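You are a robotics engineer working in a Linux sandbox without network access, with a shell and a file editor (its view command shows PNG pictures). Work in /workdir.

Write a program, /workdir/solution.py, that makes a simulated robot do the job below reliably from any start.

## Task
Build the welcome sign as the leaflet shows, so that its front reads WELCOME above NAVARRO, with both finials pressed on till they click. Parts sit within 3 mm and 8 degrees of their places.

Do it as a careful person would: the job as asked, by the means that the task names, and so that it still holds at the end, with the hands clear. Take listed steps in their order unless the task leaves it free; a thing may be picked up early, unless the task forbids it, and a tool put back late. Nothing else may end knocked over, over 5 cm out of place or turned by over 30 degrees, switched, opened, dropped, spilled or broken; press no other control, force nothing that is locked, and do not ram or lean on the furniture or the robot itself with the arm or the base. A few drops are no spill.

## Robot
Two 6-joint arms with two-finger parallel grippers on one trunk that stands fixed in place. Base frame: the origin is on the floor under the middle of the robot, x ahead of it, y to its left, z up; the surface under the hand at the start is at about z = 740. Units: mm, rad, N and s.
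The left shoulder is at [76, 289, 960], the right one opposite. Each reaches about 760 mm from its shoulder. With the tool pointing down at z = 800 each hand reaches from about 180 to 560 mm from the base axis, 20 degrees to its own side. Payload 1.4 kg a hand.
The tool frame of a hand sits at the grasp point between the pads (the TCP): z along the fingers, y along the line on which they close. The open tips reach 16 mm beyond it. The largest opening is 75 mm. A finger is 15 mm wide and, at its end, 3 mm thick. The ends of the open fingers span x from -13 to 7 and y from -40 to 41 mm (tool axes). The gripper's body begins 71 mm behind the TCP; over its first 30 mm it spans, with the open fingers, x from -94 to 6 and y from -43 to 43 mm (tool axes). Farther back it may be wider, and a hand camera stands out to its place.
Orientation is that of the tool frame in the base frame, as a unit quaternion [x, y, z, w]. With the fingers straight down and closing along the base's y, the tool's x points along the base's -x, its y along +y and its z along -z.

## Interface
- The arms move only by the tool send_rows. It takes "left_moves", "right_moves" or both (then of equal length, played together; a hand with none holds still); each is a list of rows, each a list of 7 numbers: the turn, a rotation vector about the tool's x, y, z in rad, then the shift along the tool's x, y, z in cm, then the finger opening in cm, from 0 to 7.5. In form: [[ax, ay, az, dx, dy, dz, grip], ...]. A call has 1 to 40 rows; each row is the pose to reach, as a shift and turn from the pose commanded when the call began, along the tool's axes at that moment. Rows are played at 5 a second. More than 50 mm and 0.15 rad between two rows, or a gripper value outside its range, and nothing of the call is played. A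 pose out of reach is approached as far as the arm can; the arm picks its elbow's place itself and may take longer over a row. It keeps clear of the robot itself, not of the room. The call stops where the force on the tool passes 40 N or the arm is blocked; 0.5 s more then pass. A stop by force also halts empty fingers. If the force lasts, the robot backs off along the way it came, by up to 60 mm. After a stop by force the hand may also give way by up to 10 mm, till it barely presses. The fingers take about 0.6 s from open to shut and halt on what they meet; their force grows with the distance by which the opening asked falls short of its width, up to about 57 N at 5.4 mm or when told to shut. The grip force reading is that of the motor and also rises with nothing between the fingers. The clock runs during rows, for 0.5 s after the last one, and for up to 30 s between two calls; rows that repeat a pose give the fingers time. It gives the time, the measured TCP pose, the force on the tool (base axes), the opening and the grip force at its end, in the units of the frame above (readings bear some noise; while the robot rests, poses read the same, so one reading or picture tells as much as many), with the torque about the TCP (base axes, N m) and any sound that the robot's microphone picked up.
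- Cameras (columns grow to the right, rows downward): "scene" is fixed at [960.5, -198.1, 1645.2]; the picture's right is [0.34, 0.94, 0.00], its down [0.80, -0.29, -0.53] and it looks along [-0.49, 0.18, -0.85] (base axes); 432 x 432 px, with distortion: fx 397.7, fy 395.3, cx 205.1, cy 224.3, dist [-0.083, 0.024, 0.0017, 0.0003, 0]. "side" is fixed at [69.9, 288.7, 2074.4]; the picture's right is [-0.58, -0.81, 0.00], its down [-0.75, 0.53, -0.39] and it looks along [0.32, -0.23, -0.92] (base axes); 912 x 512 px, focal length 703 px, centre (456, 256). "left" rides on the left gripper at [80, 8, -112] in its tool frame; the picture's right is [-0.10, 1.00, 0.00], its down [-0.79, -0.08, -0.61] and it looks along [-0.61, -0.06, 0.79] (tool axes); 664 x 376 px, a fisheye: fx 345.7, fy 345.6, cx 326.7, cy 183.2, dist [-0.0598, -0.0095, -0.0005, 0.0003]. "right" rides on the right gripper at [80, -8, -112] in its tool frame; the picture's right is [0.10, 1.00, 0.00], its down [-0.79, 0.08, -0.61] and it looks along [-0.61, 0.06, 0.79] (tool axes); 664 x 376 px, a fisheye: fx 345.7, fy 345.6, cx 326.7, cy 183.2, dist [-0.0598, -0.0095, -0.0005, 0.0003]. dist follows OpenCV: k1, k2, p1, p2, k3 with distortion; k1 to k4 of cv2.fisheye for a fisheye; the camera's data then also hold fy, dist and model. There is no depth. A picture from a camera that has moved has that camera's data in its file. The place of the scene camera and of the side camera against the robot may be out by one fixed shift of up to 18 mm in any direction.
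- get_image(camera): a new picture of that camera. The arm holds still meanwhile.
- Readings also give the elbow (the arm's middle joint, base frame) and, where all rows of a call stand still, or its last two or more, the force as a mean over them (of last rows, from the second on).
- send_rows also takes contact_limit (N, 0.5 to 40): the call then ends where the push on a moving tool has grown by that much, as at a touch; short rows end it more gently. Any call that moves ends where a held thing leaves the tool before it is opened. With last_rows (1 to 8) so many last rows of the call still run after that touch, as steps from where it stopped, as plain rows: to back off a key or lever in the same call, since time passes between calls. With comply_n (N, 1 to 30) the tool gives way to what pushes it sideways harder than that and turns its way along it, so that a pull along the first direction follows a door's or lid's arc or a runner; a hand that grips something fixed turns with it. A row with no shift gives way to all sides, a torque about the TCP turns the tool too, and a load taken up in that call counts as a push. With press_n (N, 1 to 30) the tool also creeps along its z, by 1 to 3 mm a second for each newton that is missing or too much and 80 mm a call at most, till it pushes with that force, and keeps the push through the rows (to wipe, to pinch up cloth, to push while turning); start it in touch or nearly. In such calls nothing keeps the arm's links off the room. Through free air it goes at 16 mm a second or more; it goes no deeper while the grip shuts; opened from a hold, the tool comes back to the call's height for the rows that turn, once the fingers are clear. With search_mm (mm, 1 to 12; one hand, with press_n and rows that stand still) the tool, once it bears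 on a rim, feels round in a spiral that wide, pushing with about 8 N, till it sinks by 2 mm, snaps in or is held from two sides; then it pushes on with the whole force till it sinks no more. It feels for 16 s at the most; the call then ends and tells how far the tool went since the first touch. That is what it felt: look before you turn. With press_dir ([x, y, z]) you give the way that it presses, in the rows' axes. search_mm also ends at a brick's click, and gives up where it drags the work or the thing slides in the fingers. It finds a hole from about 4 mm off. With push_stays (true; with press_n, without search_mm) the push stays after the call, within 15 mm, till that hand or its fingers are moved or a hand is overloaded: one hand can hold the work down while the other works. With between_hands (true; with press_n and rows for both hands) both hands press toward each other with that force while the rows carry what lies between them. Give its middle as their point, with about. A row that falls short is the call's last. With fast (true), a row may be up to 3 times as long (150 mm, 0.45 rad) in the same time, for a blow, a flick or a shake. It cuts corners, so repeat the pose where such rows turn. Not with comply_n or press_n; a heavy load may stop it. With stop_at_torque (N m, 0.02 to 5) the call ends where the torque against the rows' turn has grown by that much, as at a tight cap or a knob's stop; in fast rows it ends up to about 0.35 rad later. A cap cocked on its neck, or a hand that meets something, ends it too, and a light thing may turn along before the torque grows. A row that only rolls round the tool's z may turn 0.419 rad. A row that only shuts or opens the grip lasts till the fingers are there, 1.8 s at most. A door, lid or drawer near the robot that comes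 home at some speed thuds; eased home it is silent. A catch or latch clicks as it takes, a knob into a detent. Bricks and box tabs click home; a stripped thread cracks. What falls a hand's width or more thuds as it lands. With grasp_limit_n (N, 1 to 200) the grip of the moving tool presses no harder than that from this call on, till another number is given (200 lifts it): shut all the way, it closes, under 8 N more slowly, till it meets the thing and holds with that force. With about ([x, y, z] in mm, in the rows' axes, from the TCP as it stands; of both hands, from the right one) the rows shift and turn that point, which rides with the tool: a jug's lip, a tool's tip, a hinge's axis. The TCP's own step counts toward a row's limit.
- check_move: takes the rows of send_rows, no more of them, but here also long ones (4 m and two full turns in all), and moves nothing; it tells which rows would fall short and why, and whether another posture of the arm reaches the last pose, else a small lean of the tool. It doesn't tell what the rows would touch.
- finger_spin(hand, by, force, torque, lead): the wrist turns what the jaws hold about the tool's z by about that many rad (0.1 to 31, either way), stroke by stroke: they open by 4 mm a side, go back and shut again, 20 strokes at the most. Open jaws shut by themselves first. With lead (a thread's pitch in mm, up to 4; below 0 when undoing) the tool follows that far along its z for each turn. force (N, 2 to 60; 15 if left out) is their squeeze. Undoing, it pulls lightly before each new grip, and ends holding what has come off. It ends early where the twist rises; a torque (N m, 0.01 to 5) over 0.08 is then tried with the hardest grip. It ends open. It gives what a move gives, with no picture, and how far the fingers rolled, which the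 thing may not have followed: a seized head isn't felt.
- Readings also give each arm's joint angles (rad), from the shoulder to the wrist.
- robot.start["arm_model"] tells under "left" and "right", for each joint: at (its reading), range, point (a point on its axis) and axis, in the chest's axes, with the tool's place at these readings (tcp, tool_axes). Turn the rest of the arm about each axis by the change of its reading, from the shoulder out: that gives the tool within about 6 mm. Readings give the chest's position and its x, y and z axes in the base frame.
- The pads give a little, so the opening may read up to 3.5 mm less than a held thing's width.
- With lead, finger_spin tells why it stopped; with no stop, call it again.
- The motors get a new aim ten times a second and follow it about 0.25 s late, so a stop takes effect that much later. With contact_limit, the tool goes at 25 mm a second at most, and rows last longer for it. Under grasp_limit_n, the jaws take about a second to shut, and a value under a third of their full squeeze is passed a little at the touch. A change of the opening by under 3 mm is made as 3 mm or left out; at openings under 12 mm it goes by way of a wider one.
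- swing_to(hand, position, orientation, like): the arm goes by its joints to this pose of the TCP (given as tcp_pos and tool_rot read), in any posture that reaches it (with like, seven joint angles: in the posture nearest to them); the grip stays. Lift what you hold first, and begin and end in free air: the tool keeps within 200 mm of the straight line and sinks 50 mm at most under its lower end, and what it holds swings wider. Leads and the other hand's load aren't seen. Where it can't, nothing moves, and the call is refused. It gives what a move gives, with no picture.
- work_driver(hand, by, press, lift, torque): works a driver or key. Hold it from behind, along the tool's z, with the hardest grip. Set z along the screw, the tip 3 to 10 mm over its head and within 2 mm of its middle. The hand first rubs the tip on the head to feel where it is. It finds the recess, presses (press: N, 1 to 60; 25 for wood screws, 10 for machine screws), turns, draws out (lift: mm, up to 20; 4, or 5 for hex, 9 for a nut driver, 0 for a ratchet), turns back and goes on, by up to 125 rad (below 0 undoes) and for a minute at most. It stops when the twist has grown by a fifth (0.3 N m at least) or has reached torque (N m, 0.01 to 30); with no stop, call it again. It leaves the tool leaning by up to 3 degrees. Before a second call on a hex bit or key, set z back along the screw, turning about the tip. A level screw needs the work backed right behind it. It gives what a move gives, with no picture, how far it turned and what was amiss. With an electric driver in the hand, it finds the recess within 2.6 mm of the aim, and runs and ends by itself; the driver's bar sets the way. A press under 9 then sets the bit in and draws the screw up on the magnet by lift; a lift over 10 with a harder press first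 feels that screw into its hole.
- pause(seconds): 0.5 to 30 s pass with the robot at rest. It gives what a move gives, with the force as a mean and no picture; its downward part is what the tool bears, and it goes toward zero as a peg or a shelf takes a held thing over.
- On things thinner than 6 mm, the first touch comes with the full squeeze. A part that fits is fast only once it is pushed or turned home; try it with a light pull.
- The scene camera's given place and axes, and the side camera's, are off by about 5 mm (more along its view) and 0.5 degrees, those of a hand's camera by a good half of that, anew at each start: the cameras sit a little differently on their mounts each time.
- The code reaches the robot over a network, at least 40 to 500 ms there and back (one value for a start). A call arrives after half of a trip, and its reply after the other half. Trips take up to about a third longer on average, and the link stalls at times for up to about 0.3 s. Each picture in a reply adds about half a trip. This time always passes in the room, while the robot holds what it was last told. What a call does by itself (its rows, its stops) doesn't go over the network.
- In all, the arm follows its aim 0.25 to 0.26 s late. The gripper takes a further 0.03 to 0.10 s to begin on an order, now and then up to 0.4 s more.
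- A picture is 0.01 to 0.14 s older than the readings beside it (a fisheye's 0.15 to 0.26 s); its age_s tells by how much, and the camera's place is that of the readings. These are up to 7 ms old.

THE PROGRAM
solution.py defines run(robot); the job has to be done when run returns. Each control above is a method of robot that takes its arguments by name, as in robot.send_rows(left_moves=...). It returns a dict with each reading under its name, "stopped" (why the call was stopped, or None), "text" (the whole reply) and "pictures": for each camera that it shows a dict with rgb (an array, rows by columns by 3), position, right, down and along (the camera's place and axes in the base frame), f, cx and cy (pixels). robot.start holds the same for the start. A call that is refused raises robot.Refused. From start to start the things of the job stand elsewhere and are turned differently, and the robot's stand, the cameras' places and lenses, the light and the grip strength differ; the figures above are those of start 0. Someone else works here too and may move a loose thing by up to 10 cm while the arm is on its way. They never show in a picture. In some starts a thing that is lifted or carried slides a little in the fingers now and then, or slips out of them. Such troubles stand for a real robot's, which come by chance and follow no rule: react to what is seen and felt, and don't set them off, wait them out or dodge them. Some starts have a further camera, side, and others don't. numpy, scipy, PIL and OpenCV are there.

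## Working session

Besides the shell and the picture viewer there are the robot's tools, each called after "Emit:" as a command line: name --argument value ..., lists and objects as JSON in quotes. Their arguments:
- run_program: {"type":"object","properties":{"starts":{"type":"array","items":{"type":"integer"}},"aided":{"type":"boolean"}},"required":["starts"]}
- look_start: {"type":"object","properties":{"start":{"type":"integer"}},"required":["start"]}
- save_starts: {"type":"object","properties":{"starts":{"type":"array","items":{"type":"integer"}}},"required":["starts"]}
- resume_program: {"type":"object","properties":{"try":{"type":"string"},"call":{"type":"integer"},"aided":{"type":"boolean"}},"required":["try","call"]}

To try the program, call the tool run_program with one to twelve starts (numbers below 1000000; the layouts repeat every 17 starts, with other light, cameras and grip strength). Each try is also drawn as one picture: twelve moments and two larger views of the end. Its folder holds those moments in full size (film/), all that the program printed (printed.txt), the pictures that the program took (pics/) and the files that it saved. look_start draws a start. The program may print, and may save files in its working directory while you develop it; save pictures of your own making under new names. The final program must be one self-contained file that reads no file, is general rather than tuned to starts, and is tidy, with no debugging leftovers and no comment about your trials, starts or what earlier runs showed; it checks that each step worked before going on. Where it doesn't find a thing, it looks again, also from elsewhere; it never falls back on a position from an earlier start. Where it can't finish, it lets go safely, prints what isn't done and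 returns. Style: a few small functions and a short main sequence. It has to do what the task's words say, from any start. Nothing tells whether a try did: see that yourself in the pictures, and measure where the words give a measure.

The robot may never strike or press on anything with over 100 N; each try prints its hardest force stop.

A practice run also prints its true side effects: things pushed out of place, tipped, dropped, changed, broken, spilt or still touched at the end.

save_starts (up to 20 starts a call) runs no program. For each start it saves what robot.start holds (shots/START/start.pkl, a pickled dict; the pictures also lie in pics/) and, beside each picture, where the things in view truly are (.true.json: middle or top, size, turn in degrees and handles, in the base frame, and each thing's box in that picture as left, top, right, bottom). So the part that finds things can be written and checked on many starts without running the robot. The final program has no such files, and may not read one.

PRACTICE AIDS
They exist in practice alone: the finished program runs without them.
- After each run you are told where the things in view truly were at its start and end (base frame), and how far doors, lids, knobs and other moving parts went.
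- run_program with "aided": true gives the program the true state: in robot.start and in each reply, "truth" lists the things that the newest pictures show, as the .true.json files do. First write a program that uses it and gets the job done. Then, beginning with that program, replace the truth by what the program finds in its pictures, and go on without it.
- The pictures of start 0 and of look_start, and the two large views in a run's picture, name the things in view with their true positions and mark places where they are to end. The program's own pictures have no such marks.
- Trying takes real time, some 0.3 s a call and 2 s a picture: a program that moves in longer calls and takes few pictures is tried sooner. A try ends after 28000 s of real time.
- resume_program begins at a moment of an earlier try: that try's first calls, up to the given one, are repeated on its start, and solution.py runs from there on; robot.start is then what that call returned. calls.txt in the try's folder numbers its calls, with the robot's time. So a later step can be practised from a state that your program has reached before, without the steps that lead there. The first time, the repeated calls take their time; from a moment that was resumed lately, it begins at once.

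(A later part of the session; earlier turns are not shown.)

Emit:
run_program --starts '[98,99,100,101,102,103,104,105,106]'

```text
start 98: the program ran to its end; ended at 1490 s after 561 calls; force stops 0; side effects: none; picture: runs/046_start98/film.png
truly, at the start (base frame, mm): sign base middle [493.0, 96.0, 753.0], turned -90.0 degrees; sign post middle [647.0, 456.0, 808.0], turned -106.0 degrees; sign post middle [627.0, 388.0, 808.0], turned -106.0 degrees; letter rail middle [394.0, 7.0, 751.0], turned -90.0 degrees; letter block middle [620.0, -277.0, 763.0], turned -87.0 degrees; letter block middle [480.0, 340.0, 763.0], turned -95.0 degrees; letter block middle [384.0, -241.0, 763.0], turned -113.0 degrees; letter block middle [329.0, 332.0, 763.0], turned -114.0 degrees; letter block middle [542.0, -117.0, 763.0], turned -125.0 degrees; letter block middle [623.0, 262.0, 763.0], turned -71.0 degrees; letter block middle [464.0, -146.0, 763.0], turned -126.0 degrees; letter block middle [501.0, 446.0, 763.0], turned -123.0 degrees; letter block middle [435.0, -245.0, 763.0], turned -71.0 degrees; letter block middle [431.0, 414.0, 763.0], turned -60.0 degrees; letter block middle [525.0, 332.0, 763.0], turned -78.0 degrees; letter block middle [646.0, -225.0, 763.0], turned -94.0 degrees
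truly, at the end (base frame, mm): sign base middle [490.0, 95.0, 753.0], turned -90.0 degrees; sign post middle [524.0, 245.0, 808.0], turned 180.0 degrees; sign post middle [522.0, -55.0, 808.0], turned -90.0 degrees; letter rail middle [523.0, 95.0, 843.0], turned -90.0 degrees; letter block middle [524.0, 210.0, 865.0], turned -90.0 degrees; letter block middle [524.0, 172.0, 865.0], turned -90.0 degrees; letter block middle [523.0, 133.0, 865.0], turned -90.0 degrees; letter block middle [524.0, 96.0, 865.0], turned -90.0 degrees; letter block middle [455.0, -19.0, 777.0], turned -91.0 degrees; letter block middle [523.0, 20.0, 865.0], turned -91.0 degrees; letter block middle [523.0, -19.0, 865.0], turned -90.0 degrees; letter block middle [456.0, 210.0, 777.0], turned -91.0 degrees; letter block middle [456.0, 96.0, 777.0], turned -90.0 degrees; letter block middle [456.0, 134.0, 777.0], turned -91.0 degrees; letter block middle [456.0, 172.0, 777.0], turned -91.0 degrees; letter block middle [455.0, 19.0, 777.0], turned -91.0 degrees
The sign is built.

start 99: the program ran to its end; ended at 1265 s after 555 calls; force stops 0; side effects: none; picture: runs/046_start99/film.png
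truly, at the start (base frame, mm): sign base middle [615.0, 53.0, 753.0], turned -79.0 degrees; sign post middle [643.0, 364.0, 808.0], turned -89.0 degrees; sign post middle [645.0, 294.0, 808.0], turned -89.0 degrees; letter rail middle [427.0, -16.0, 751.0], turned -77.0 degrees; letter block middle [537.0, -304.0, 763.0], turned -78.0 degrees; letter block middle [455.0, 323.0, 763.0], turned -84.0 degrees; letter block middle [527.0, -253.0, 763.0], turned -98.0 degrees; letter block middle [545.0, 391.0, 763.0], turned -61.0 degrees; letter block middle [612.0, -168.0, 763.0], turned -99.0 degrees; letter block middle [477.0, 249.0, 763.0], turned -92.0 degrees; letter block middle [404.0, -230.0, 763.0], turned -69.0 degrees; letter block middle [553.0, 463.0, 763.0], turned -122.0 degrees; letter block middle [532.0, -159.0, 763.0], turned -96.0 degrees; letter block middle [376.0, 410.0, 763.0], turned -125.0 degrees; letter block middle [559.0, 310.0, 763.0], turned -55.0 degrees; letter block middle [456.0, -262.0, 763.0], turned -100.0 degrees
truly, at the end (base frame, mm): sign base middle [444.0, 38.0, 753.0], turned -89.0 degrees; sign post middle [476.0, 188.0, 808.0], turned -89.0 degrees; sign post middle [479.0, -112.0, 808.0], turned -179.0 degrees; letter rail middle [477.0, 38.0, 843.0], turned -89.0 degrees; letter block middle [475.0, 152.0, 865.0], turned -89.0 degrees; letter block middle [477.0, 115.0, 865.0], turned -89.0 degrees; letter block middle [477.0, 76.0, 865.0], turned -90.0 degrees; letter block middle [478.0, 39.0, 865.0], turned -89.0 degrees; letter block middle [411.0, -76.0, 777.0], turned -89.0 degrees; letter block middle [479.0, -37.0, 865.0], turned -89.0 degrees; letter block middle [479.0, -76.0, 865.0], turned -89.0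 degrees; letter block middle [409.0, 152.0, 777.0], turned -89.0 degrees; letter block middle [410.0, 38.0, 777.0], turned -89.0 degrees; letter block middle [410.0, 76.0, 777.0], turned -90.0 degrees; letter block middle [409.0, 114.0, 777.0], turned -89.0 degrees; letter block middle [411.0, -38.0, 777.0], turned -90.0 degrees
The sign is built.

start 100: the program ran to its end; ended at 1249 s after 538 calls; force stops 0; side effects: none; picture: runs/046_start100/film.png
truly, at the start (base frame, mm): sign base middle [524.0, -51.0, 753.0], turned -70.0 degrees; sign post middle [629.0, 274.0, 808.0], turned -96.0 degrees; sign post middle [622.0, 205.0, 808.0], turned -96.0 degrees; letter rail middle [315.0, -64.0, 751.0], turned -79.0 degrees; letter block middle [346.0, -342.0, 763.0], turned -127.0 degrees; letter block middle [343.0, 250.0, 763.0], turned -84.0 degrees; letter block middle [289.0, -330.0, 763.0], turned -99.0 degrees; letter block middle [322.0, 179.0, 763.0], turned -85.0 degrees; letter block middle [507.0, -265.0, 763.0], turned -72.0 degrees; letter block middle [473.0, 168.0, 763.0], turned -62.0 degrees; letter block middle [514.0, -373.0, 763.0], turned -75.0 degrees; letter block middle [437.0, 380.0, 763.0], turned -84.0 degrees; letter block middle [416.0, -334.0, 763.0], turned -119.0 degrees; letter block middle [405.0, 250.0, 763.0], turned -121.0 degrees; letter block middle [517.0, 216.0, 763.0], turned -66.0 degrees; letter block middle [380.0, -269.0, 763.0], turned -69.0 degrees
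truly, at the end (base frame, mm): sign base middle [441.0, -35.0, 753.0], turned -90.0 degrees; sign post middle [474.0, -186.0, 808.0], turned 180.0 degrees; sign post middle [476.0, 114.0, 808.0], turned 180.0 degrees; letter rail middle [475.0, -35.0, 843.0], turned -90.0 degrees; letter block middle [475.0, 79.0, 865.0], turned -90.0 degrees; letter block middle [475.0, 41.0, 865.0], turned -90.0 degrees; letter block middle [474.0, 3.0, 865.0], turned -90.0 degrees; letter block middle [475.0, -35.0, 865.0], turned -90.0 degrees; letter block middle [407.0, -149.0, 777.0], turned -90.0 degrees; letter block middle [475.0, -111.0, 865.0], turned -90.0 degrees; letter block middle [474.0, -149.0, 865.0], turned -91.0 degrees; letter block middle [408.0, 79.0, 777.0], turned -92.0 degrees; letter block middle [407.0, -35.0, 777.0], turned -92.0 degrees; letter block middle [408.0, 3.0, 777.0], turned -91.0 degrees; letter block middle [408.0, 42.0, 777.0], turned -90.0 degrees; letter block middle [407.0, -111.0, 777.0], turned -90.0 degrees
The sign is built.

start 101: the program ran to its end; ended at 1414 s after 558 calls; force stops 0; side effects: none; picture: runs/046_start101/film.png
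truly, at the start (base frame, mm): sign base middle [575.0, -18.0, 753.0], turned -85.0 degrees; sign post middle [642.0, 349.0, 808.0], turned -76.0 degrees; sign post middle [659.0, 281.0, 808.0], turned -76.0 degrees; letter rail middle [399.0, -40.0, 751.0], turned -107.0 degrees; letter block middle [621.0, -358.0, 763.0], turned -79.0 degrees; letter block middle [573.0, 377.0, 763.0], turned -84.0 degrees; letter block middle [399.0, -314.0, 763.0], turned -114.0 degrees; letter block middle [401.0, 197.0, 763.0], turned -67.0 degrees; letter block middle [559.0, -255.0, 763.0], turned -91.0 degrees; letter block middle [492.0, 203.0, 763.0], turned -100.0 degrees; letter block middle [375.0, -262.0, 763.0], turned -110.0 degrees; letter block middle [517.0, 360.0, 763.0], turned -62.0 degrees; letter block middle [486.0, -363.0, 763.0], turned -92.0 degrees; letter block middle [399.0, 265.0, 763.0], turned -127.0 degrees; letter block middle [565.0, 317.0, 763.0], turned -104.0 degrees; letter block middle [564.0, -306.0, 763.0], turned -101.0 degrees
truly, at the end (base frame, mm): sign base middle [444.0, -5.0, 753.0], turned -89.0 degrees; sign post middle [475.0, 146.0, 808.0], turned -179.0 degrees; sign post middle [481.0, -154.0, 808.0], turned -179.0 degrees; letter rail middle [477.0, -3.0, 843.0], turned -89.0 degrees; letter block middle [475.0, 111.0, 865.0], turned -89.0 degrees; letter block middle [476.0, 73.0, 865.0], turned -89.0 degrees; letter block middle [477.0, 35.0, 865.0], turned -89.0 degrees; letter block middle [478.0, -3.0, 865.0], turned -89.0 degrees; letter block middle [412.0, -120.0, 777.0], turned -89.0 degrees; letter block middle [479.0, -79.0, 865.0], turned -89.0 degrees; letter block middle [480.0, -117.0, 865.0], turned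 -89.0 degrees; letter block middle [408.0, 109.0, 777.0], turned -88.0 degrees; letter block middle [410.0, -5.0, 777.0], turned -90.0 degrees; letter block middle [410.0, 33.0, 777.0], turned -89.0 degrees; letter block middle [409.0, 71.0, 777.0], turned -90.0 degrees; letter block middle [412.0, -81.0, 777.0], turned -88.0 degrees
The sign is built.

start 102: the program ran to its end; ended at 1332 s after 582 calls; force stops 0; side effects: none; picture: runs/046_start102/film.png
truly, at the start (base frame, mm): sign base middle [576.0, 4.0, 753.0], turned -97.0 degrees; sign post middle [619.0, 319.0, 808.0], turned -104.0 degrees; sign post middle [602.0, 251.0, 808.0], turned -104.0 degrees; letter rail middle [365.0, -38.0, 751.0], turned -82.0 degrees; letter block middle [603.0, -322.0, 763.0], turned -83.0 degrees; letter block middle [514.0, 339.0, 763.0], turned -91.0 degrees; letter block middle [373.0, -401.0, 763.0], turned -73.0 degrees; letter block middle [320.0, 264.0, 763.0], turned -58.0 degrees; letter block middle [454.0, -175.0, 763.0], turned -63.0 degrees; letter block middle [503.0, 218.0, 763.0], turned -69.0 degrees; letter block middle [463.0, -269.0, 763.0], turned -80.0 degrees; letter block middle [464.0, 428.0, 763.0], turned -89.0 degrees; letter block middle [513.0, -247.0, 763.0], turned -61.0 degrees; letter block middle [375.0, 314.0, 763.0], turned -112.0 degrees; letter block middle [495.0, 284.0, 763.0], turned -103.0 degrees; letter block middle [583.0, -238.0, 763.0], turned -108.0 degrees
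truly, at the end (base frame, mm): sign base middle [473.0, 2.0, 753.0], turned -89.0 degrees; sign post middle [503.0, 153.0, 808.0], turned -89.0 degrees; sign post middle [510.0, -147.0, 808.0], turned -179.0 degrees; letter rail middle [506.0, 3.0, 843.0], turned -89.0 degrees; letter block middle [503.0, 117.0, 865.0], turned -89.0 degrees; letter block middle [505.0, 79.0, 865.0], turned -88.0 degrees; letter block middle [505.0, 41.0, 865.0], turned -90.0 degrees; letter block middle [506.0, 3.0, 865.0], turned -89.0 degrees; letter block middle [441.0, -113.0, 777.0], turned -88.0 degrees; letter block middle [508.0, -73.0, 865.0], turned -89.0 degrees; letter block middle [509.0, -111.0, 865.0], turned -88.0 degrees; letter block middle [436.0, 116.0, 777.0], turned -90.0 degrees; letter block middle [439.0, 2.0, 777.0], turned -91.0 degrees; letter block middle [438.0, 40.0, 777.0], turned -89.0 degrees; letter block middle [437.0, 78.0, 777.0], turned -91.0 degrees; letter block middle [441.0, -74.0, 777.0], turned -89.0 degrees
The sign is built.

start 103: the program ran to its end; ended at 1304 s after 548 calls; force stops 0; side effects: none; picture: runs/046_start103/film.png
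truly, at the start (base frame, mm): sign base middle [529.0, 46.0, 753.0], turned -99.0 degrees; sign post middle [614.0, 416.0, 808.0], turned -90.0 degrees; sign post middle [614.0, 346.0, 808.0], turned -90.0 degrees; letter rail middle [382.0, 47.0, 751.0], turned -90.0 degrees; letter block middle [566.0, -339.0, 763.0], turned -112.0 degrees; letter block middle [530.0, 390.0, 763.0], turned -101.0 degrees; letter block middle [377.0, -264.0, 763.0], turned -71.0 degrees; letter block middle [405.0, 404.0, 763.0], turned -80.0 degrees; letter block middle [650.0, -85.0, 763.0], turned -64.0 degrees; letter block middle [618.0, 266.0, 763.0], turned -115.0 degrees; letter block middle [479.0, -226.0, 763.0], turned -105.0 degrees; letter block middle [484.0, 355.0, 763.0], turned -59.0 degrees; letter block middle [459.0, -300.0, 763.0], turned -62.0 degrees; letter block middle [320.0, 376.0, 763.0], turned -97.0 degrees; letter block middle [508.0, 272.0, 763.0], turned -93.0 degrees; letter block middle [649.0, -222.0, 763.0], turned -134.0 degrees
truly, at the end (base frame, mm): sign base middle [448.0, 14.0, 753.0], turned -88.0 degrees; sign post middle [476.0, 165.0, 808.0], turned -88.0 degrees; sign post middle [487.0, -134.0, 808.0], turned -178.0 degrees; letter rail middle [481.0, 16.0, 843.0], turned -88.0 degrees; letter block middle [477.0, 130.0, 865.0], turned -88.0 degrees; letter block middle [479.0, 92.0, 865.0], turned -88.0 degrees; letter block middle [480.0, 54.0, 865.0], turned -88.0 degrees; letter block middle [482.0, 16.0, 865.0], turned -88.0 degrees; letter block middle [417.0, -101.0, 777.0], turned -88.0 degrees; letter block middle [484.0, -60.0, 865.0], turned -88.0 degrees; letter block middle [485.0, -99.0, 865.0], turned -88.0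 degrees; letter block middle [410.0, 127.0, 777.0], turned -90.0 degrees; letter block middle [414.0, 13.0, 777.0], turned -90.0 degrees; letter block middle [413.0, 51.0, 777.0], turned -88.0 degrees; letter block middle [411.0, 89.0, 777.0], turned -89.0 degrees; letter block middle [416.0, -63.0, 777.0], turned -88.0 degrees
The sign is built.

start 104: the program ran to its end; ended at 1401 s after 541 calls; force stops 0; side effects: none; picture: runs/046_start104/film.png
truly, at the start (base frame, mm): sign base middle [505.0, 11.0, 753.0], turned -94.0 degrees; sign post middle [674.0, 288.0, 808.0], turned -66.0 degrees; sign post middle [703.0, 224.0, 808.0], turned -66.0 degrees; letter rail middle [375.0, 4.0, 751.0], turned -98.0 degrees; letter block middle [560.0, -369.0, 763.0], turned -114.0 degrees; letter block middle [505.0, 347.0, 763.0], turned -71.0 degrees; letter block middle [446.0, -428.0, 763.0], turned -63.0 degrees; letter block middle [402.0, 257.0, 763.0], turned -87.0 degrees; letter block middle [616.0, -173.0, 763.0], turned -83.0 degrees; letter block middle [485.0, 234.0, 763.0], turned -107.0 degrees; letter block middle [442.0, -274.0, 763.0], turned -107.0 degrees; letter block middle [578.0, 342.0, 763.0], turned -123.0 degrees; letter block middle [538.0, -226.0, 763.0], turned -61.0 degrees; letter block middle [324.0, 246.0, 763.0], turned -118.0 degrees; letter block middle [521.0, 292.0, 763.0], turned -61.0 degrees; letter block middle [444.0, -220.0, 763.0], turned -118.0 degrees
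truly, at the end (base frame, mm): sign base middle [439.0, 1.0, 753.0], turned -90.0 degrees; sign post middle [472.0, 152.0, 808.0], turned -90.0 degrees; sign post middle [473.0, -148.0, 808.0], turned -180.0 degrees; letter rail middle [473.0, 2.0, 843.0], turned -90.0 degrees; letter block middle [472.0, 117.0, 865.0], turned -90.0 degrees; letter block middle [473.0, 79.0, 865.0], turned -90.0 degrees; letter block middle [473.0, 41.0, 865.0], turned -90.0 degrees; letter block middle [472.0, 3.0, 865.0], turned -90.0 degrees; letter block middle [405.0, -113.0, 777.0], turned -91.0 degrees; letter block middle [473.0, -73.0, 865.0], turned -90.0 degrees; letter block middle [473.0, -112.0, 865.0], turned -89.0 degrees; letter block middle [405.0, 115.0, 777.0], turned -92.0 degrees; letter block middle [405.0, 1.0, 777.0], turned -92.0 degrees; letter block middle [405.0, 39.0, 777.0], turned -90.0 degrees; letter block middle [405.0, 77.0, 777.0], turned -92.0 degrees; letter block middle [405.0, -74.0, 777.0], turned -90.0 degrees
The sign is built.

start 105: the program ran to its end; ended at 1202 s after 522 calls; force stops 0; side effects: none; picture: runs/046_start105/film.png
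truly, at the start (base frame, mm): sign base middle [518.0, -51.0, 753.0], turned -94.0 degrees; sign post middle [567.0, 251.0, 808.0], turned -97.0 degrees; sign post middle [558.0, 182.0, 808.0], turned -97.0 degrees; letter rail middle [337.0, -97.0, 751.0], turned -102.0 degrees; letter block middle [583.0, -372.0, 763.0], turned -100.0 degrees; letter block middle [434.0, 279.0, 763.0], turned -109.0 degrees; letter block middle [330.0, -460.0, 763.0], turned -110.0 degrees; letter block middle [275.0, 141.0, 763.0], turned -55.0 degrees; letter block middle [428.0, -291.0, 763.0], turned -78.0 degrees; letter block middle [437.0, 197.0, 763.0], turned -86.0 degrees; letter block middle [258.0, -282.0, 763.0], turned -74.0 degrees; letter block middle [374.0, 379.0, 763.0], turned -117.0 degrees; letter block middle [398.0, -348.0, 763.0], turned -90.0 degrees; letter block middle [297.0, 307.0, 763.0], turned -105.0 degrees; letter block middle [485.0, 236.0, 763.0], turned -66.0 degrees; letter block middle [526.0, -309.0, 763.0], turned -122.0 degrees
truly, at the end (base frame, mm): sign base middle [452.0, -41.0, 753.0], turned -90.0 degrees; sign post middle [486.0, 109.0, 808.0], turned -90.0 degrees; sign post middle [486.0, -191.0, 808.0], turned -90.0 degrees; letter rail middle [486.0, -41.0, 843.0], turned -90.0 degrees; letter block middle [486.0, 74.0, 865.0], turned -90.0 degrees; letter block middle [486.0, 36.0, 865.0], turned -90.0 degrees; letter block middle [486.0, -3.0, 865.0], turned -90.0 degrees; letter block middle [486.0, -40.0, 865.0], turned -90.0 degrees; letter block middle [418.0, -155.0, 777.0], turned -90.0 degrees; letter block middle [486.0, -116.0, 865.0], turned -90.0 degrees; letter block middle [486.0, -155.0, 865.0], turned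 -90.0 degrees; letter block middle [418.0, 74.0, 777.0], turned -91.0 degrees; letter block middle [418.0, -40.0, 777.0], turned -91.0 degrees; letter block middle [418.0, -2.0, 777.0], turned -91.0 degrees; letter block middle [418.0, 36.0, 777.0], turned -91.0 degrees; letter block middle [419.0, -116.0, 777.0], turned -90.0 degrees
The sign is built.

start 106: the program ran to its end; ended at 36 s after 26 calls; force stops 0; side effects: none; picture: runs/046_start106/film.png
truly, at the start (base frame, mm): sign base middle [425.0, -18.0, 753.0], turned -93.0 degrees; sign post middle [585.0, 338.0, 808.0], turned -86.0 degrees; sign post middle [590.0, 268.0, 808.0], turned -86.0 degrees; letter rail middle [297.0, -21.0, 751.0], turned -94.0 degrees; letter block middle [304.0, -343.0, 763.0], turned -89.0 degrees; letter block middle [485.0, 238.0, 763.0], turned -127.0 degrees; letter block middle [225.0, -257.0, 763.0], turned -74.0 degrees; letter block middle [380.0, 276.0, 763.0], turned -86.0 degrees; letter block middle [557.0, -255.0, 763.0], turned -88.0 degrees; letter block middle [440.0, 224.0, 763.0], turned -78.0 degrees; letter block middle [430.0, -245.0, 763.0], turned -109.0 degrees; letter block middle [426.0, 348.0, 763.0], turned -118.0 degrees; letter block middle [479.0, -278.0, 763.0], turned -80.0 degrees; letter block middle [271.0, 289.0, 763.0], turned -83.0 degrees; letter block middle [554.0, 184.0, 763.0], turned -67.0 degrees; letter block middle [445.0, -329.0, 763.0], turned -94.0 degrees
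truly, at the end (base frame, mm): sign base middle [425.0, -18.0, 753.0], turned -93.0 degrees; sign post middle [585.0, 338.0, 808.0], turned -86.0 degrees; sign post middle [590.0, 268.0, 808.0], turned -86.0 degrees; letter rail middle [297.0, -21.0, 751.0], turned -94.0 degrees; letter block middle [304.0, -343.0, 763.0], turned -89.0 degrees; letter block middle [485.0, 238.0, 763.0], turned -127.0 degrees; letter block middle [225.0, -257.0, 763.0], turned -74.0 degrees; letter block middle [380.0, 276.0, 763.0], turned -86.0 degrees; letter block middle [557.0, -255.0, 763.0], turned -88.0 degrees; letter block middle [440.0, 224.0, 763.0], turned -78.0 degrees; letter block middle [430.0, -245.0, 763.0], turned -109.0 degrees; letter block middle [426.0, 348.0, 763.0], turned -118.0 degrees; letter block middle [479.0, -278.0, 763.0], turned -80.0 degrees; letter block middle [271.0, 289.0, 763.0], turned -83.0 degrees; letter block middle [554.0, 184.0, 763.0], turned -67.0 degrees; letter block middle [445.0, -329.0, 763.0], turned -94.0 degrees
The sign is not begun: the left hand would come too near the robot.
```

```bash
cd /workdir; cat runs/046_start106/calls.txt | cut -c1-200; cat src/45_calibrate.py
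```

```text
1 0.8 s swing_to
2 2.1 s send_rows
3 3.0 s swing_to
4 5.4 s send_rows
5 8.8 s send_rows
6 9.0 s get_image
7 12.3 s send_rows
8 12.4 s get_image
9 15.2 s send_rows
10 15.4 s get_image
11 17.3 s send_rows
12 17.5 s get_image
13 19.4 s send_rows
14 19.6 s get_image
15 21.8 s send_rows
16 21.9 s get_image
17 23.9 s send_rows
18 24.0 s get_image
19 26.2 s send_rows
20 26.3 s get_image
21 28.3 s send_rows
22 28.4 s get_image
23 30.4 s send_rows
24 30.5 s get_image
25 35.7 s send_rows
26 35.9 s get_image
# ---------------------------------------------------------------- calibration

UNCALIBRATED = (10, 9, 9, 2.2, 2.2, 2.5)
HIGH = 935.0


def looking_at(arm, point, yaw, lean, distance):
    """The tool pose from which the camera sees the point clear of the fingers."""
    tool = aim((0, 0, 0), yaw, lean)
    return shift(*(point - apply(tool @ arm.mount, np.array([0, -0.25, 0.97]) * distance))) @ tool


def find_base(view):
    """The fit of the sign's base wherever the view shows it, or None."""
    fits = [Fit([view], BASE, spot, UNCALIBRATED) for spot in base_spots(view)]
    return max((fit for fit in fits if fit.good(0.5, 120)), key=lambda fit: fit.met, default=None)


def first_sight_of_base(arm):
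    for x, y, yaw, lean in ((440, 120, -10, 22), (330, 80, -10, 8), (400, 160, -25, 12), (330, 0, 0, 15)):
        arm.move(aim((x, y * arm.side, HIGH + 25), yaw * arm.side, lean))
        view = arm.look()
        fit = find_base(view)
        if fit:
            return view, fit.pose
    raise Trouble("the sign's base was not found")


def varied_outlooks(arm, view, base, count):
    """Tool poses that show the whole base, in postures as unlike as can be, in a handy order."""
    outline = apply(base, BASE.edges(np.array([0, 0, 200]))[::4, :3])
    goals, dice = [], np.random.default_rng(0)
    for yaw, lean, along, across, far in dice.uniform((-75, -5, -80, -50, 200), (35, 45, 80, 50, 390), (900, 5)):
        goal = looking_at(arm, apply(base, [along, across, 0]), yaw * arm.side, lean, far)
        if goal[2, 3] > HIGH - 20 and goal[1, 3] * arm.side > -60 and goal[0, 3] < base[0, 3] + 40 and arm.leeway(goal) > 4:
            if view.shows(apply(view.tool @ inv(goal), outline)).mean() > 0.88:
                goals.append(goal)
    angles = inverse(arm.side, np.array([view.tool] + goals))
    apart = np.linalg.norm(angles[:, None] - angles, axis=-1)
    chosen, tour = [0], [0]
    for _ in goals[:count]:
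        chosen.append(apart[chosen].min(0).argmax())
    while len(tour) < len(chosen):
        tour.append(min(set(chosen) - set(tour), key=lambda i: apart[tour[-1], i]))
    return [goals[i - 1] for i in tour[1:]]


def calibration_views(arm):
    """Views of the base from many sides, each with the base's pose in it."""
    view, base = first_sight_of_base(arm)
    sights = []
    for goal in varied_outlooks(arm, view, base, 10):
        arm.move(goal)
        view = arm.look()
        fit = Fit([view], BASE, base, UNCALIBRATED)
        fit = fit if fit.good(0.78, 200) else find_base(view)
        if fit and fit.good(0.7, 200):
            sights.append((view, base := fit.pose))
    arm.move(arm.rest)
    return sights


def calibrate_mount(arm, views):
    """Finds where the camera sits against the fingers."""
    fits = [(view, Fit([view], Fingers(), view.tool, (4, 4, 4, 0, 0, 0))) for view in views]
    shifts = [(inv(view.tool) @ fit.pose)[:3, 3] for view, fit in fits if fit.good(0.6)]
    if shifts:
        arm.mount = shift(*-np.median(shifts, axis=0)) @ arm.mount


def calibrate(arms):
    """Finds the errors of both arms' joints and returns the pose of the base."""
    for arm in arms:
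        arm.anchor()
        arm.move(arm.rest)
    for _ in range(3):
        sights = [calibration_views(arm) for arm in arms]
        if min(map(len, sights)) < 5:
            continue
        for arm, seen in zip(arms, sights):
            calibrate_mount(arm, [view for view, _ in seen])
        first = sights[0][0][1]
        doubt = np.r_[ERROR_DOUBT, ERROR_DOUBT]

        def base_at(x):
            return shift(x[-3], x[-2], TABLE + 26) @ turn(z=x[-1])

        def misfits(x):
            return np.array([step_of(inv(base_at(x) @ inv(base) @ view.camera @ inv(arm.mount))
                                     @ arm.corrected(view.read, error))
                             for arm, seen, error in zip(arms, sights, np.split(x[:-3], 2)) for view, base in seen])

        x = np.r_[0 * doubt, first[:2, 3], heading(first)]
        for loss in ("linear", "soft_l1"):
            x = least_squares(lambda x: np.r_[(misfits(x) / [1, 1, 1, 0.2, 0.2, 0.2]).ravel(), x[:-3] / doubt],
                              x, loss=loss, f_scale=1.5, x_scale=np.r_[doubt, 3, 3, 1], max_nfev=8).x
        log("calibration", len(sights[0]), len(sights[1]), np.median(np.abs(misfits(x)), 0), np.abs(misfits(x)).max(0), x[:6], x[17:23])
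        if np.percentile(np.linalg.norm(misfits(x)[:, :3], axis=1), 80) < 3:
            for arm, error in zip(arms, np.split(x[:-3], 2)):
                arm.error = error
                arm.note(arm.reply)
                arm.goal = arm.corrected(arm.command, error)
            return base_at(x)
    raise Trouble("the arms could not be calibrated on the sign's base")
```

```bash
cd /workdir; cat src/40_arm.py
```

```text
# ---------------------------------------------------------------- the arms

OPEN, EMPTY = 75.0, 6.0
STIFFNESS = np.array([80, 80, 80, 10, 10, 10])  # N m for each rad by which a joint is commanded past where it stands
STICTION = np.array([0.4, 0.55, -0.55, 1, 1, 1])  # degrees of shaking that free the joints of their friction
ERROR_DOUBT = np.array([0.7, 1, 1.5, 2.5, 2, 2] + [0.4, 0.4] + [10, 6, 4] + [1, 1, 1, 0.4, 0.4, 0.4])
NO_FORCE = np.zeros(3)


def camera_of(picture):
    axes = np.array([picture["right"], picture["down"], picture["along"]]).T
    return pose(Rotation.from_matrix(axes).as_matrix(), picture["position"])


def from_robot(tools, mount):
    """The room that the hand and its camera have to the robot's stand and shoulders."""
    x, y, z = np.moveaxis([(tools @ spot)[..., :3, 3] for spot in (mount, shift(-44, 0, -80))], -1, 0)
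    camera, gripper = np.hypot(np.maximum(x - 160, 0), np.maximum(z - 843, 0))
    return np.min([camera - 30, gripper - 98, np.hypot(x[0] - 60, np.abs(y[0]) - 300) - 110, tools[..., 0, 3] - 192], axis=0)


def eased(count):
    share = np.arange(1, count + 1) / count
    return share * share * (3 - 2 * share)


def row_count(start, goal, pace):
    step = step_of(inv(start) @ goal)
    return int(1.5 * max(np.linalg.norm(step[:3]) / pace, np.linalg.norm(step[3:]) / min(pace / 2, 7))) + 1


class Arm:
    """One arm with its camera. All its poses are true ones, corrected by the calibration."""

    def __init__(self, robot, name, side):
        self.robot, self.name, self.side = robot, name, side
        self.error, self.droop, self.strain, self.heard = np.zeros(len(ERROR_DOUBT)), np.zeros(6), 0, ""
        self.note(robot.start)
        picture = robot.start["pictures"][name]
        self.given_mount = self.mount = inv(self.read) @ camera_of(picture)
        self.table = table_colour(picture["rgb"])
        self.command, self.goal, self.grip = self.read, self.pose, OPEN
        self.held, self.hold, self.width = None, None, 0.0
        self.rest = aim((280, 420 * side, 955), 0, 5)

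    def note(self, reply):
        self.reply = reply
        self.read = pose(Rotation.from_quat(reply[self.name + "_tool_rot"]).as_matrix(), reply[self.name + "_tcp_pos"])
        self.pose = self.corrected(self.read, self.error)
        self.opening = reply[self.name + "_gripper_width"]
        self.heard += str(reply.get("heard", ""))

    @staticmethod
    def joint_error(q, error):
        """Offsets of the joints and their sag under the arm's weight."""
        return error[:6] + [0, error[6] * np.sin(np.radians(q[1])), 0, error[7] * np.sin(np.radians(q[1:4].sum())), 0, 0]

    def corrected(self, read, error):
        q = inverse(self.side, read)
        true = forward(self.side, q + self.joint_error(q, error)) @ inv(forward(self.side, q)) @ read
        return shift(*error[8:11]) @ true @ nudge(error[11:])

    def true_joints(self, goals):
        return inverse(self.side, shift(*-self.error[8:11]) @ goals @ inv(nudge(self.error[11:])))

    def joints(self, goal):
        """The joints' readings with the tool at the goal, or as near as they allow."""
        q = self.true_joints(goal)
        return np.clip(q - self.joint_error(q, self.error), JOINT_LOW - 1.5, JOINT_HIGH + 1.5)

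    def tool_at(self, q):
        return self.corrected(forward(self.side, q), self.error)

    def from_robot(self, q):
        """The room to the robot's body at these joint readings, both as it is read and as it truly is."""
        true = shift(*self.error[8:11]) @ forward(self.side, q + self.error[:6])
        return np.minimum(from_robot(forward(self.side, q), self.given_mount), from_robot(true, self.mount) + 5)

    def leeway(self, goals):
        """Degrees that the nearest joint has left to its limit; below 0 a goal is out of reach or too near the robot."""
        q = self.true_joints(goals) - self.error[:6]
        return np.minimum(np.minimum(q - JOINT_LOW, JOINT_HIGH - q).min(-1), self.from_robot(q) - 2)

    def give(self, q, force, lever=NO_FORCE):
        """Degrees by which the soft joints give when the tool pushes with a force (N) at a lever from the TCP."""
        here = forward(self.side, q)
        moves = [forward(self.side, q + np.degrees(1e-4) * joint) @ inv(here) for joint in np.eye(6)]
        point = here[:3, 3] + lever
        return np.degrees([(apply(move, point) - point) @ force / 0.1 for move in moves] / STIFFNESS)

    def call(self, control, **arguments):
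        try:
            return getattr(self.robot, control)(**arguments)
        except self.robot.Refused as refusal:
            self.goal = self.corrected(self.command, self.error)
            raise Trouble(f"{control} was refused: {refusal}") from refusal

    def look(self):
        picture = self.call("get_image", camera=self.name)["pictures"][self.name]
        read = camera_of(picture) @ inv(self.given_mount)
        view = View(picture, self.corrected(read, self.error) @ self.mount, self.table, self.mount, self.opening)
        view.read, self.read, self.pose = read, read, view.tool
        return view

    def anchor(self):
        """Commands the arm outright, in free air, since rows count from the last commanded pose."""
        self.note(self.call("swing_to", hand=self.name, position=self.command[:3, 3].tolist(),
                            orientation=Rotation.from_matrix(self.command[:3, :3]).as_quat().tolist()))

    def play(self, angles):
        """Plays joint angles, one set a row."""
        if self.from_robot(np.array(angles)).min() < min(self.from_robot(inverse(self.side, self.read)) - 6, -8):
            self.goal = self.corrected(self.command, self.error)
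            raise Trouble(f"the {self.name} hand would come too near the robot")
        self.strain = 0
        commands = in_small_steps(self.command, [forward(self.side, q + self.droop) for q in angles])
        for first in range(0, len(commands), 40):
            steps = [step_of(inv(self.command) @ command) for command in commands[first:first + 40]]
            rows = [[*np.radians(s[3:]).tolist(), *(s[:3] / 10).tolist(), float(self.grip) / 10] for s in steps]
            self.note(self.call("send_rows", **{self.name + "_moves": rows}))
            self.command = commands[first:first + 40][-1]
            if self.reply["stopped"] or "out of reach" in self.reply["text"]:
                short, self.command = np.linalg.norm((self.command - self.read)[:3, 3]), self.read
                if self.reply["stopped"] or short > 12:
                    self.goal = self.pose
                    raise Trouble(self.reply["stopped"] or f"the {self.name} arm fell short of its goal")
        if self.held and self.opening < self.width - 4:
            self.width = self.opening
            raise Trouble(f"the {self.held} has slipped")

    def move(self, goal, pace=40.0):
        """Moves the tool along a straight line, by about pace mm a row at most."""
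        angles = [self.joints(blend(self.goal, goal, share)) for share in eased(row_count(self.goal, goal, pace))]
        self.goal = goal
        self.play(angles + angles[-1:])

    def feel(self, *steps, lever=NO_FORCE, shake=0.7, calm=10):
        """Goes through steps of (goal, force, rows), shaking the joints so that friction bends neither way nor force."""
        angles, start, strain = [], self.goal, self.strain
        for goal, force, count in steps:
            give = self.give(self.joints(goal), force, lever)
            angles += [self.joints(blend(start, goal, t)) + strain + (give - strain) * t
                       for t in np.arange(1, count + 1) / count]
            start, strain = goal, give
        sizes = np.r_[np.full(len(angles), shake), np.linspace(shake, 0, calm + 1)]
        angles, self.goal = angles + angles[-1:] * (calm + 1), start
        self.play([q + STICTION * size * (-1) ** (i // 2) for i, (q, size) in enumerate(zip(angles, sizes))])
        self.strain = strain

    def settle(self, goal):
        """Brings the tool to a goal in free air as exactly as can be, and learns how far the arm droops there."""
        for _ in range(3):
            self.feel((goal, NO_FORCE, row_count(self.goal, goal, 12)))
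            log("   settled", goal[:3, 3] - self.pose[:3, 3], self.droop)
            miss = np.linalg.norm(goal[:3, 3] - self.pose[:3, 3])
            if miss > 16:
                self.droop, self.goal = np.zeros(6), self.pose
                raise Trouble(f"the {self.name} hand is held up")
            self.droop = np.clip(self.droop + 0.65 * (self.joints(goal) - inverse(self.side, self.read)), -2.5, 2.5)
            if miss < 2.5:
                return

        self.grip = opening
        self.play([self.joints(self.goal)] * 4)


def in_small_steps(start, commands):
    """The commands with rows put in wherever a step would be too long for one."""
    rows = []
    for command in commands:
        step = step_of(inv(start) @ command)
        count = int(max(np.linalg.norm(step[:3]) / 48, np.linalg.norm(step[3:]) / 8)) + 1
        rows += [blend(start, command, (i + 1) / count) for i in range(count)]
        start = command
    return rows
```

View /workdir/runs/046_start106/film.png

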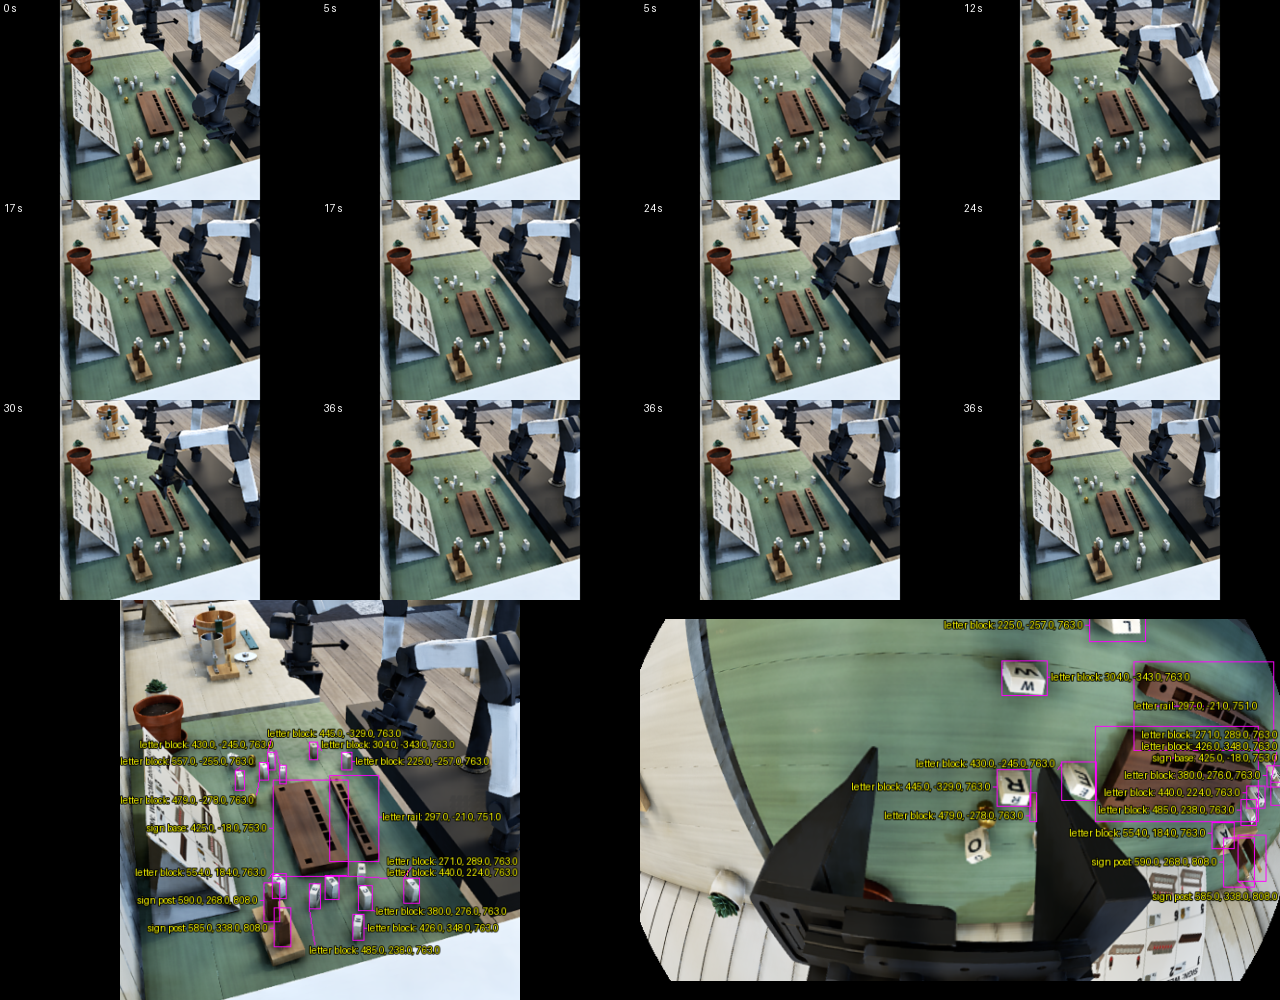

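```bash
cd /workdir; cat src/50_scene.py
```

```text
# ---------------------------------------------------------------- the scene

ROWS = "NAVARRO", "WELCOME"


def row(word, host, y):
    return [(BLOCK, letter, host, shift(PITCH * (i - 3), y, -SLOT_DEPTH)) for i, letter in enumerate(word)]


STEPS = (  # in the leaflet's order: the part, its letter, what it goes into, and where
    row(ROWS[0], BASE, -ROW_Y) + [(POST, "", BASE, shift(x, ROW_Y, -TENON)) for x in (POST_X, -POST_X)]
    + [(RAIL, "", BASE, shift(0, ROW_Y, SHOULDER - TENON + 22))] + [(FINIAL, "", RAIL, shift(x)) for x in (-POST_X, POST_X)]
    + row(ROWS[1], RAIL, 0))


def steps_left(scene):
    return [(shape, letter, host, local) for shape, letter, host, local in STEPS if not any(
        part.host and part.host.shape is host and np.linalg.norm(part.local[:3, 3] - local[:3, 3]) < 10
        for part in scene.all(shape) if part.host not in scene.arms)]


BODY_POINTS = np.vstack([skin([-44, 0, -110], np.array([53, 50, 41]), 18), skin([-44, 0, -185], np.full(3, 33), 22)])


@functools.lru_cache(maxsize=None)
def hand_points(opening):
    """Points on the fingers, the gripper's body and the wrist, in the tool frame."""
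    z, back, thick = np.array(FINGER[::-1]).T
    rings = [(x, side * (opening / 2 + y), at) for at in (16, 8, 0, -8, -16, -26, -38, -50, -62)
             for x in np.linspace(min(np.interp(at, z, back), -11), 6.5, 4)
             for y in (0, np.interp(at, z, thick)) for side in (-1, 1)]
    return np.vstack([rings, BODY_POINTS])


def hand_corners(opening):
    """The fingertips, and the gripper's body with some room to spare."""
    return np.vstack([skin([-2, 0, 16], np.array([9, opening / 2 + 2, 0]), 99),
                      skin([-44, 0, -110], np.array([56, 53, 44]), 199)])


CAMERA_POINTS, CAMERA_CORNERS = (skin([0, 2, -9], np.array([20, 19, 16]), gap) for gap in (12, 99))


def on_map(chart, points):
    """A map's values under the points."""
    return chart[np.clip(np.int32((points[..., 1] - MAP_Y[0]) / CELL), 0, len(MAP_Y) - 1),
                 np.clip(np.int32((points[..., 0] - MAP_X[0]) / CELL), 0, len(MAP_X) - 1)]


def depth_in(mask):
    """How far each place lies inside the mask, in mm; below 0 outside it."""
    inside, outside = (cv2.distanceTransform(np.uint8(m), cv2.DIST_L2, 5) for m in (mask, ~mask))
    return np.clip(inside - outside, -200, 200) * CELL


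class Scene:
    """The arms, the table and the parts on it."""

    def __init__(self, arms, base):
        self.arms, self.base = arms, Part(BASE, base)
        self.parts, self.last_seen, self.tried, self.finished = [self.base], None, [], False
        self.from_edge = self.from_leaflet = self.area = None

    def chart(self, views):
        """Maps the table's top, and the leaflet that stands on it."""
        green = cv2.morphologyEx(np.uint8(column_map(views, GREEN, [0]) > 0.5), cv2.MORPH_OPEN, np.ones((5, 5)))
        outline = max(cv2.findContours(green, cv2.RETR_EXTERNAL, cv2.CHAIN_APPROX_SIMPLE)[0], key=cv2.contourArea)
        table = cv2.fillConvexPoly(np.zeros_like(green), cv2.convexHull(outline), 1) > 0
        paper = table & (green == 0) & (cv2.blur(column_map(views, WHITE, [0]), (31, 31)) > 0.33)
        self.from_edge = depth_in(table)
        self.from_leaflet = -depth_in((green == 0) & (depth_in(depth_in(paper) > 35) > -52))
        reach = np.min([from_point((60, 300 * arm_side)) for arm_side in (-1, 1)], axis=0)
        in_reach = (reach < 800) & (np.abs(MAP_Y) < 620)[:, None]
        self.area = np.float32((self.from_edge > 14) & (self.from_leaflet > 12) & in_reach)

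    def nearer_arm(self, point):
        return self.arms[int(point[1] < 0)]

    def all(self, shape):
        return [part for part in self.parts if part.shape is shape]

    def others(self, *parts):
        return [part for part in self.parts if part not in parts]

    def riders(self, host, *left_out):
        """The parts that sit in the base or in the rail, but for the rail itself. The posts sit in both."""
        return [part for part in self.others(*self.all(RAIL), *left_out)
                if part.host is host or (part.shape is POST and part.host is host.host is self.base)]

    def floors(self, area):
        """The heights above the table at which a loose part may lie, each with its share of an area."""
        decks = [self.base] + [rail for rail in self.all(RAIL) if rail.host]
        tops = [(deck.pose[2, 3] - TABLE, distances(plane(shift(z=deck.middle[2]), MAP_X, MAP_Y), deck)) for deck in decks]
        return [(0, area * (tops[0][1] > -10))] + [(floor, area * (beyond < 12)) for floor, beyond in tops]

    def incomplete(self):
        return [shape.name for shape in STOCK if shape is not HOLDER and lacking(self.parts, shape)]

    def empty_seats(self):
        return [(shape, host.pose @ local) for shape, _, kind, local in steps_left(self) for host in self.all(kind)]

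    def name_letters(self):
        """Shares out the sign's letters among the blocks so that their scores agree best."""
        blocks, letters = self.all(BLOCK), "".join(ROWS)
        scores = [[block.scores[list(GLYPHS).index(letter)] for letter in letters] for block in blocks]
        for block, letter in zip(*linear_sum_assignment(np.reshape(scores, (-1, len(letters))), maximize=True)):
            blocks[block].letter = letters[letter]

    def forget(self, part):
        log("lost", part, part.pose)
        self.last_seen = part.middle
        if part.host in self.arms:
            part.host.held = None
        for other in self.parts:
            if other.host is part:
                other.put(other.pose)
        self.parts.remove(part)

    def review(self, view, *sighted):
        """Forgets the loose parts that are gone from their places."""
        for part in self.others(self.base, *sighted):
            if not part.host and cover(view, part.shape.solids[0], part.pose, self.others(part)) < 0.3:
                self.forget(part)

    def room(self, points, ignore=()):
        """How far the nearest of the points is from the table, the leaflet and the parts."""
        height = points[:, 2] - TABLE
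        room = height.min() + 4
        if self.from_leaflet is not None:
            room = min(room, (on_map(self.from_leaflet, points) + 0.25 * height).min())
        low, high = points.min(0) - 30, points.max(0) + 30
        for part in self.others(*ignore):
            reach = np.linalg.norm(part.shape.solids[0].half) + 40
            if (low - reach < part.middle).all() and (part.middle < high + reach).all():
                room = min(room, distances(points, part).min())
        return room

    def room_for_hand(self, arm, tool, opening, ignore=()):
        points = np.vstack([hand_points(round(opening)), apply(arm.mount, CAMERA_POINTS)])
        if arm.held:
            points, ignore = np.vstack([points, apply(arm.held.local, arm.held.shape.points)]), (*ignore, arm.held)
        return self.room(apply(tool, points), ignore)

    def room_for_body(self, arm, tool, part):
        """How far the gripper's body and the camera stay from all parts but this one."""
        points = apply(tool, np.vstack([BODY_POINTS, apply(arm.mount, CAMERA_POINTS)]))
        return min(distances(points, other).min() for other in self.others(part))

    def hidden(self, arm, tool, part, where):
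        """The share of a part at this pose that the others hide from the hand's camera."""
        return blocked(apply(where, part.shape.points), (tool @ arm.mount)[:3, 3], self.others(part)).mean()


def sight(scene, view, part, doubt, riders=(), axes=np.eye(3), guesses=(), sure=0.88):
    """Corrects a part's pose from a view of it and of its riders; False if the view does not show it there.

    Unless the fit is sure, the further guesses are tried too, and one that is clearly better is taken.
    """
    shape, others = together(part, riders), scene.others(part, *riders)
    near, far = (Fit([view], shape, part.pose, np.multiply(doubt, times), others, axes) for times in (1, 2.5))
    best = far if far.share > near.share + 0.07 else near
    if not best.good(sure, 18):
        fits = (Fit([view], shape, guess, np.multiply(doubt, 2), others, axes) for guess in guesses)
        better = [fit for fit in fits
                  if fit.good(max(best.share + 0.05, 0.6 if riders else 0.68), 18) and fit.met > 1.1 * best.met]
        best = max(better, key=lambda fit: fit.met, default=best)
    log("   sight", part, step_of(inv(part.pose) @ best.pose), best.share, best.count)
    seen = best.good(shape.least - 0.1, 18)
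    if seen:
        part.put(best.pose, part.host)
    return seen


def slots_off(part):
    """The poses of a part with slots that differ from the known one by whole slots, and so look much like it."""
    return [part.pose @ shift(PITCH * i) for i in (-3, -2, -1, 1, 2, 3) if part.shape.holes]


def way_over(arm, goal, height):
    """Joint angles, row by row, that take the tool up to a height, across, and down to the goal."""
    stops = [arm.goal, *(shift(z=max(height - M[2, 3], 0)) @ M for M in (arm.goal, goal)), goal]
    corners = np.array([arm.joints(stop) for stop in stops])
    lengths = [max(np.linalg.norm(a[:3, 3] - b[:3, 3]) / pace, np.abs(qa - qb).max() / 7) + 1e-3
               for a, b, qa, qb, pace in zip(stops, stops[1:], corners, corners[1:], (25, 42, 25))]
    along = eased(int(1.5 * sum(lengths)) + 1) * sum(lengths)
    return np.array([np.interp(along, np.cumsum([0] + lengths), joint) for joint in corners.T]).T


def travel(scene, arm, goal):
    """Takes the hand to a pose by the lowest way that clears everything, with the other hand at rest."""
    for other in scene.arms:
        if other is not arm and goal is not arm.rest and other.goal is not other.rest:
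            travel(scene, other, other.rest)
    opening = arm.opening if arm.held else max(arm.opening, arm.grip)
    ends = [(M[:3, 3], scene.room_for_hand(arm, M, opening) - 3) for M in (arm.goal, goal)]
    best = (-np.inf, None)
    for height in np.arange(min(arm.goal[2, 3], goal[2, 3]), 1060, 25):
        angles = way_over(arm, goal, height)
        tools = [arm.tool_at(q) for q in np.vstack([angles, (angles[1:] + angles[:-1]) / 2])]
        spare = min(scene.room_for_hand(arm, tool, opening)
                    - min(20, *(room + 0.4 * np.linalg.norm(tool[:3, 3] - end) for end, room in ends)) for tool in tools)
        spare = min(spare, 3 * (arm.from_robot(angles).min() - min(arm.from_robot(angles[[0, -1]]).min() - 1, 8)))
        best = max(best, (spare, angles), key=lambda option: option[0])
        if spare >= 0:
            break
    arm.goal = goal
    arm.play([*best[1], best[1][-1]])


def bearing(arm, point):
    """The direction of a point from the arm's shoulder, in degrees."""
    return np.degrees(np.arctan2(point[1] - 300 * arm.side, point[0] - 60))


def outlook(scene, arm, point, swerve, height):
    """A tool pose from which the camera looks down on a point as steeply as it can, or None."""
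    yaw = bearing(arm, point) + swerve
    for outward, rise, lean in itertools.product((0, 30, 60, 100), (0, 35, 70), range(-22, 45, 4)):
        near, far = (looking_at(arm, point + [outward, 0, 0], yaw, lean, distance) for distance in (0, 1))
        goal = near + (far - near) * (height + rise - near[2, 3]) / (far - near)[2, 3]
        if arm.leeway(goal) > 5 and scene.room_for_hand(arm, goal, OPEN) > 20:
            return goal


def look_at(scene, arm, points, swerves=(0,)):
    """Views of these points, each from these sides, with the fingers wide open unless they hold something."""
    views, arm.grip = [], 0 if arm.held else OPEN
    for point, swerve in itertools.product(points, swerves):
        goal = outlook(scene, arm, point, swerve, max(TABLE + 175, point[2] + 110))
        if goal is not None:
            travel(scene, arm, goal)
            views.append(arm.look())
    return views


def look_everywhere(scene, scatter):
    grid = np.array([(350, -190), (350, -50), (330, 130), (210, 110), (210, -50), (210, -190), (20, -120)])
    views = []
    for arm in scene.arms:
        points = np.c_[(grid + DICE.uniform(-scatter, scatter, grid.shape)) * [-arm.side, 1], np.full(len(grid), -16)]
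        views += look_at(scene, arm, apply(scene.base.pose, points), [DICE.uniform(-scatter, scatter) / 2])
    return views


def look_around(scene, point):
    points = np.array([(0, 0, 0), (-50, 80, 0), (70, 0, 0), (-50, -80, 0)]) + [*point[:2], TABLE + 10]
    return look_at(scene, scene.nearer_arm(point), points)


def locate_base(scene, views):
    """Corrects the base's pose from the best view of it, even if it has gone far."""
    base = scene.base
    for view in best_views(views, BASE, base.pose)[:3]:
        if sight(scene, view, base, (5, 5, 2, 0.4, 0.4, 2), scene.riders(base), guesses=slots_off(base) + base_spots(view)):
            return base.put(level(base.pose, TABLE + 26))


def look_into(scene, spot, swerve):
    """Looks closely at a place where a part may be: standing, fallen or propped up, on the table, on the sign or in its seat.

    The loose parts around it may have been knocked, and are made sure of first.
    """
    log("stray", spot)
    views = look_at(scene, scene.nearer_arm(spot), [spot], np.array([-30, 0, 30]) + swerve)
    for part in scene.parts[1:]:
        if not part.host and np.linalg.norm(part.middle - spot) < 110 and len(best_views(views, part.shape, part.pose)) > 1:
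            fits = fits_near(views, part.shape, part.pose, FLAT, scene.others(part))[1]
            part.put(fits[0].pose) if fits else scene.forget(part)
    groups = [(shape, [where]) for shape, where in scene.empty_seats() if np.linalg.norm((where[:3, 3] - spot)[:2]) < 150]
    for floor, area in scene.floors(scene.area * (from_point(spot) < 170)):
        if (area * (from_point(spot) < 60)).any():
            groups += guesses_for(views, scene.parts, area, STANDING + FALLEN, floor)
    seen = [part for doubt in (FLAT, PROPPED) for part in sightings(views, scene.parts, groups, doubt)]
    admit(scene.parts, sorted(seen, key=lambda part: -part.support))


def survey(scene):
    """Looks for the parts whose places are not known, until all are found. One that got lost is looked at closely."""
    for attempt in range(5):
        if not scene.incomplete():
            break
        lost, swerve = scene.last_seen is not None, DICE.uniform(-10, 10) * attempt
        views = look_around(scene, scene.last_seen) if lost and attempt == 0 else look_everywhere(scene, 15 * attempt)
        if scene.area is None:
            scene.chart(views)
        locate_base(scene, views)
        for view in views:
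            scene.review(view)
        area = scene.area.copy()
        groups = guesses_for(views, scene.parts, area, LARGE if lost else STANDING)
        admit(scene.parts, sightings(views, scene.parts, groups, UPRIGHT))
        for _ in range(6):
            spot = stray(views, scene.parts, scene.floors(area))
            if spot is not None:
                look_into(scene, spot, swerve)
                area[from_point(spot) < 45] = 0
        if lost and scene.incomplete():
            look_into(scene, scene.last_seen, swerve)
    if scene.incomplete():
        raise Stuck("could not find every " + " and ".join(scene.incomplete()))
    scene.name_letters()
```

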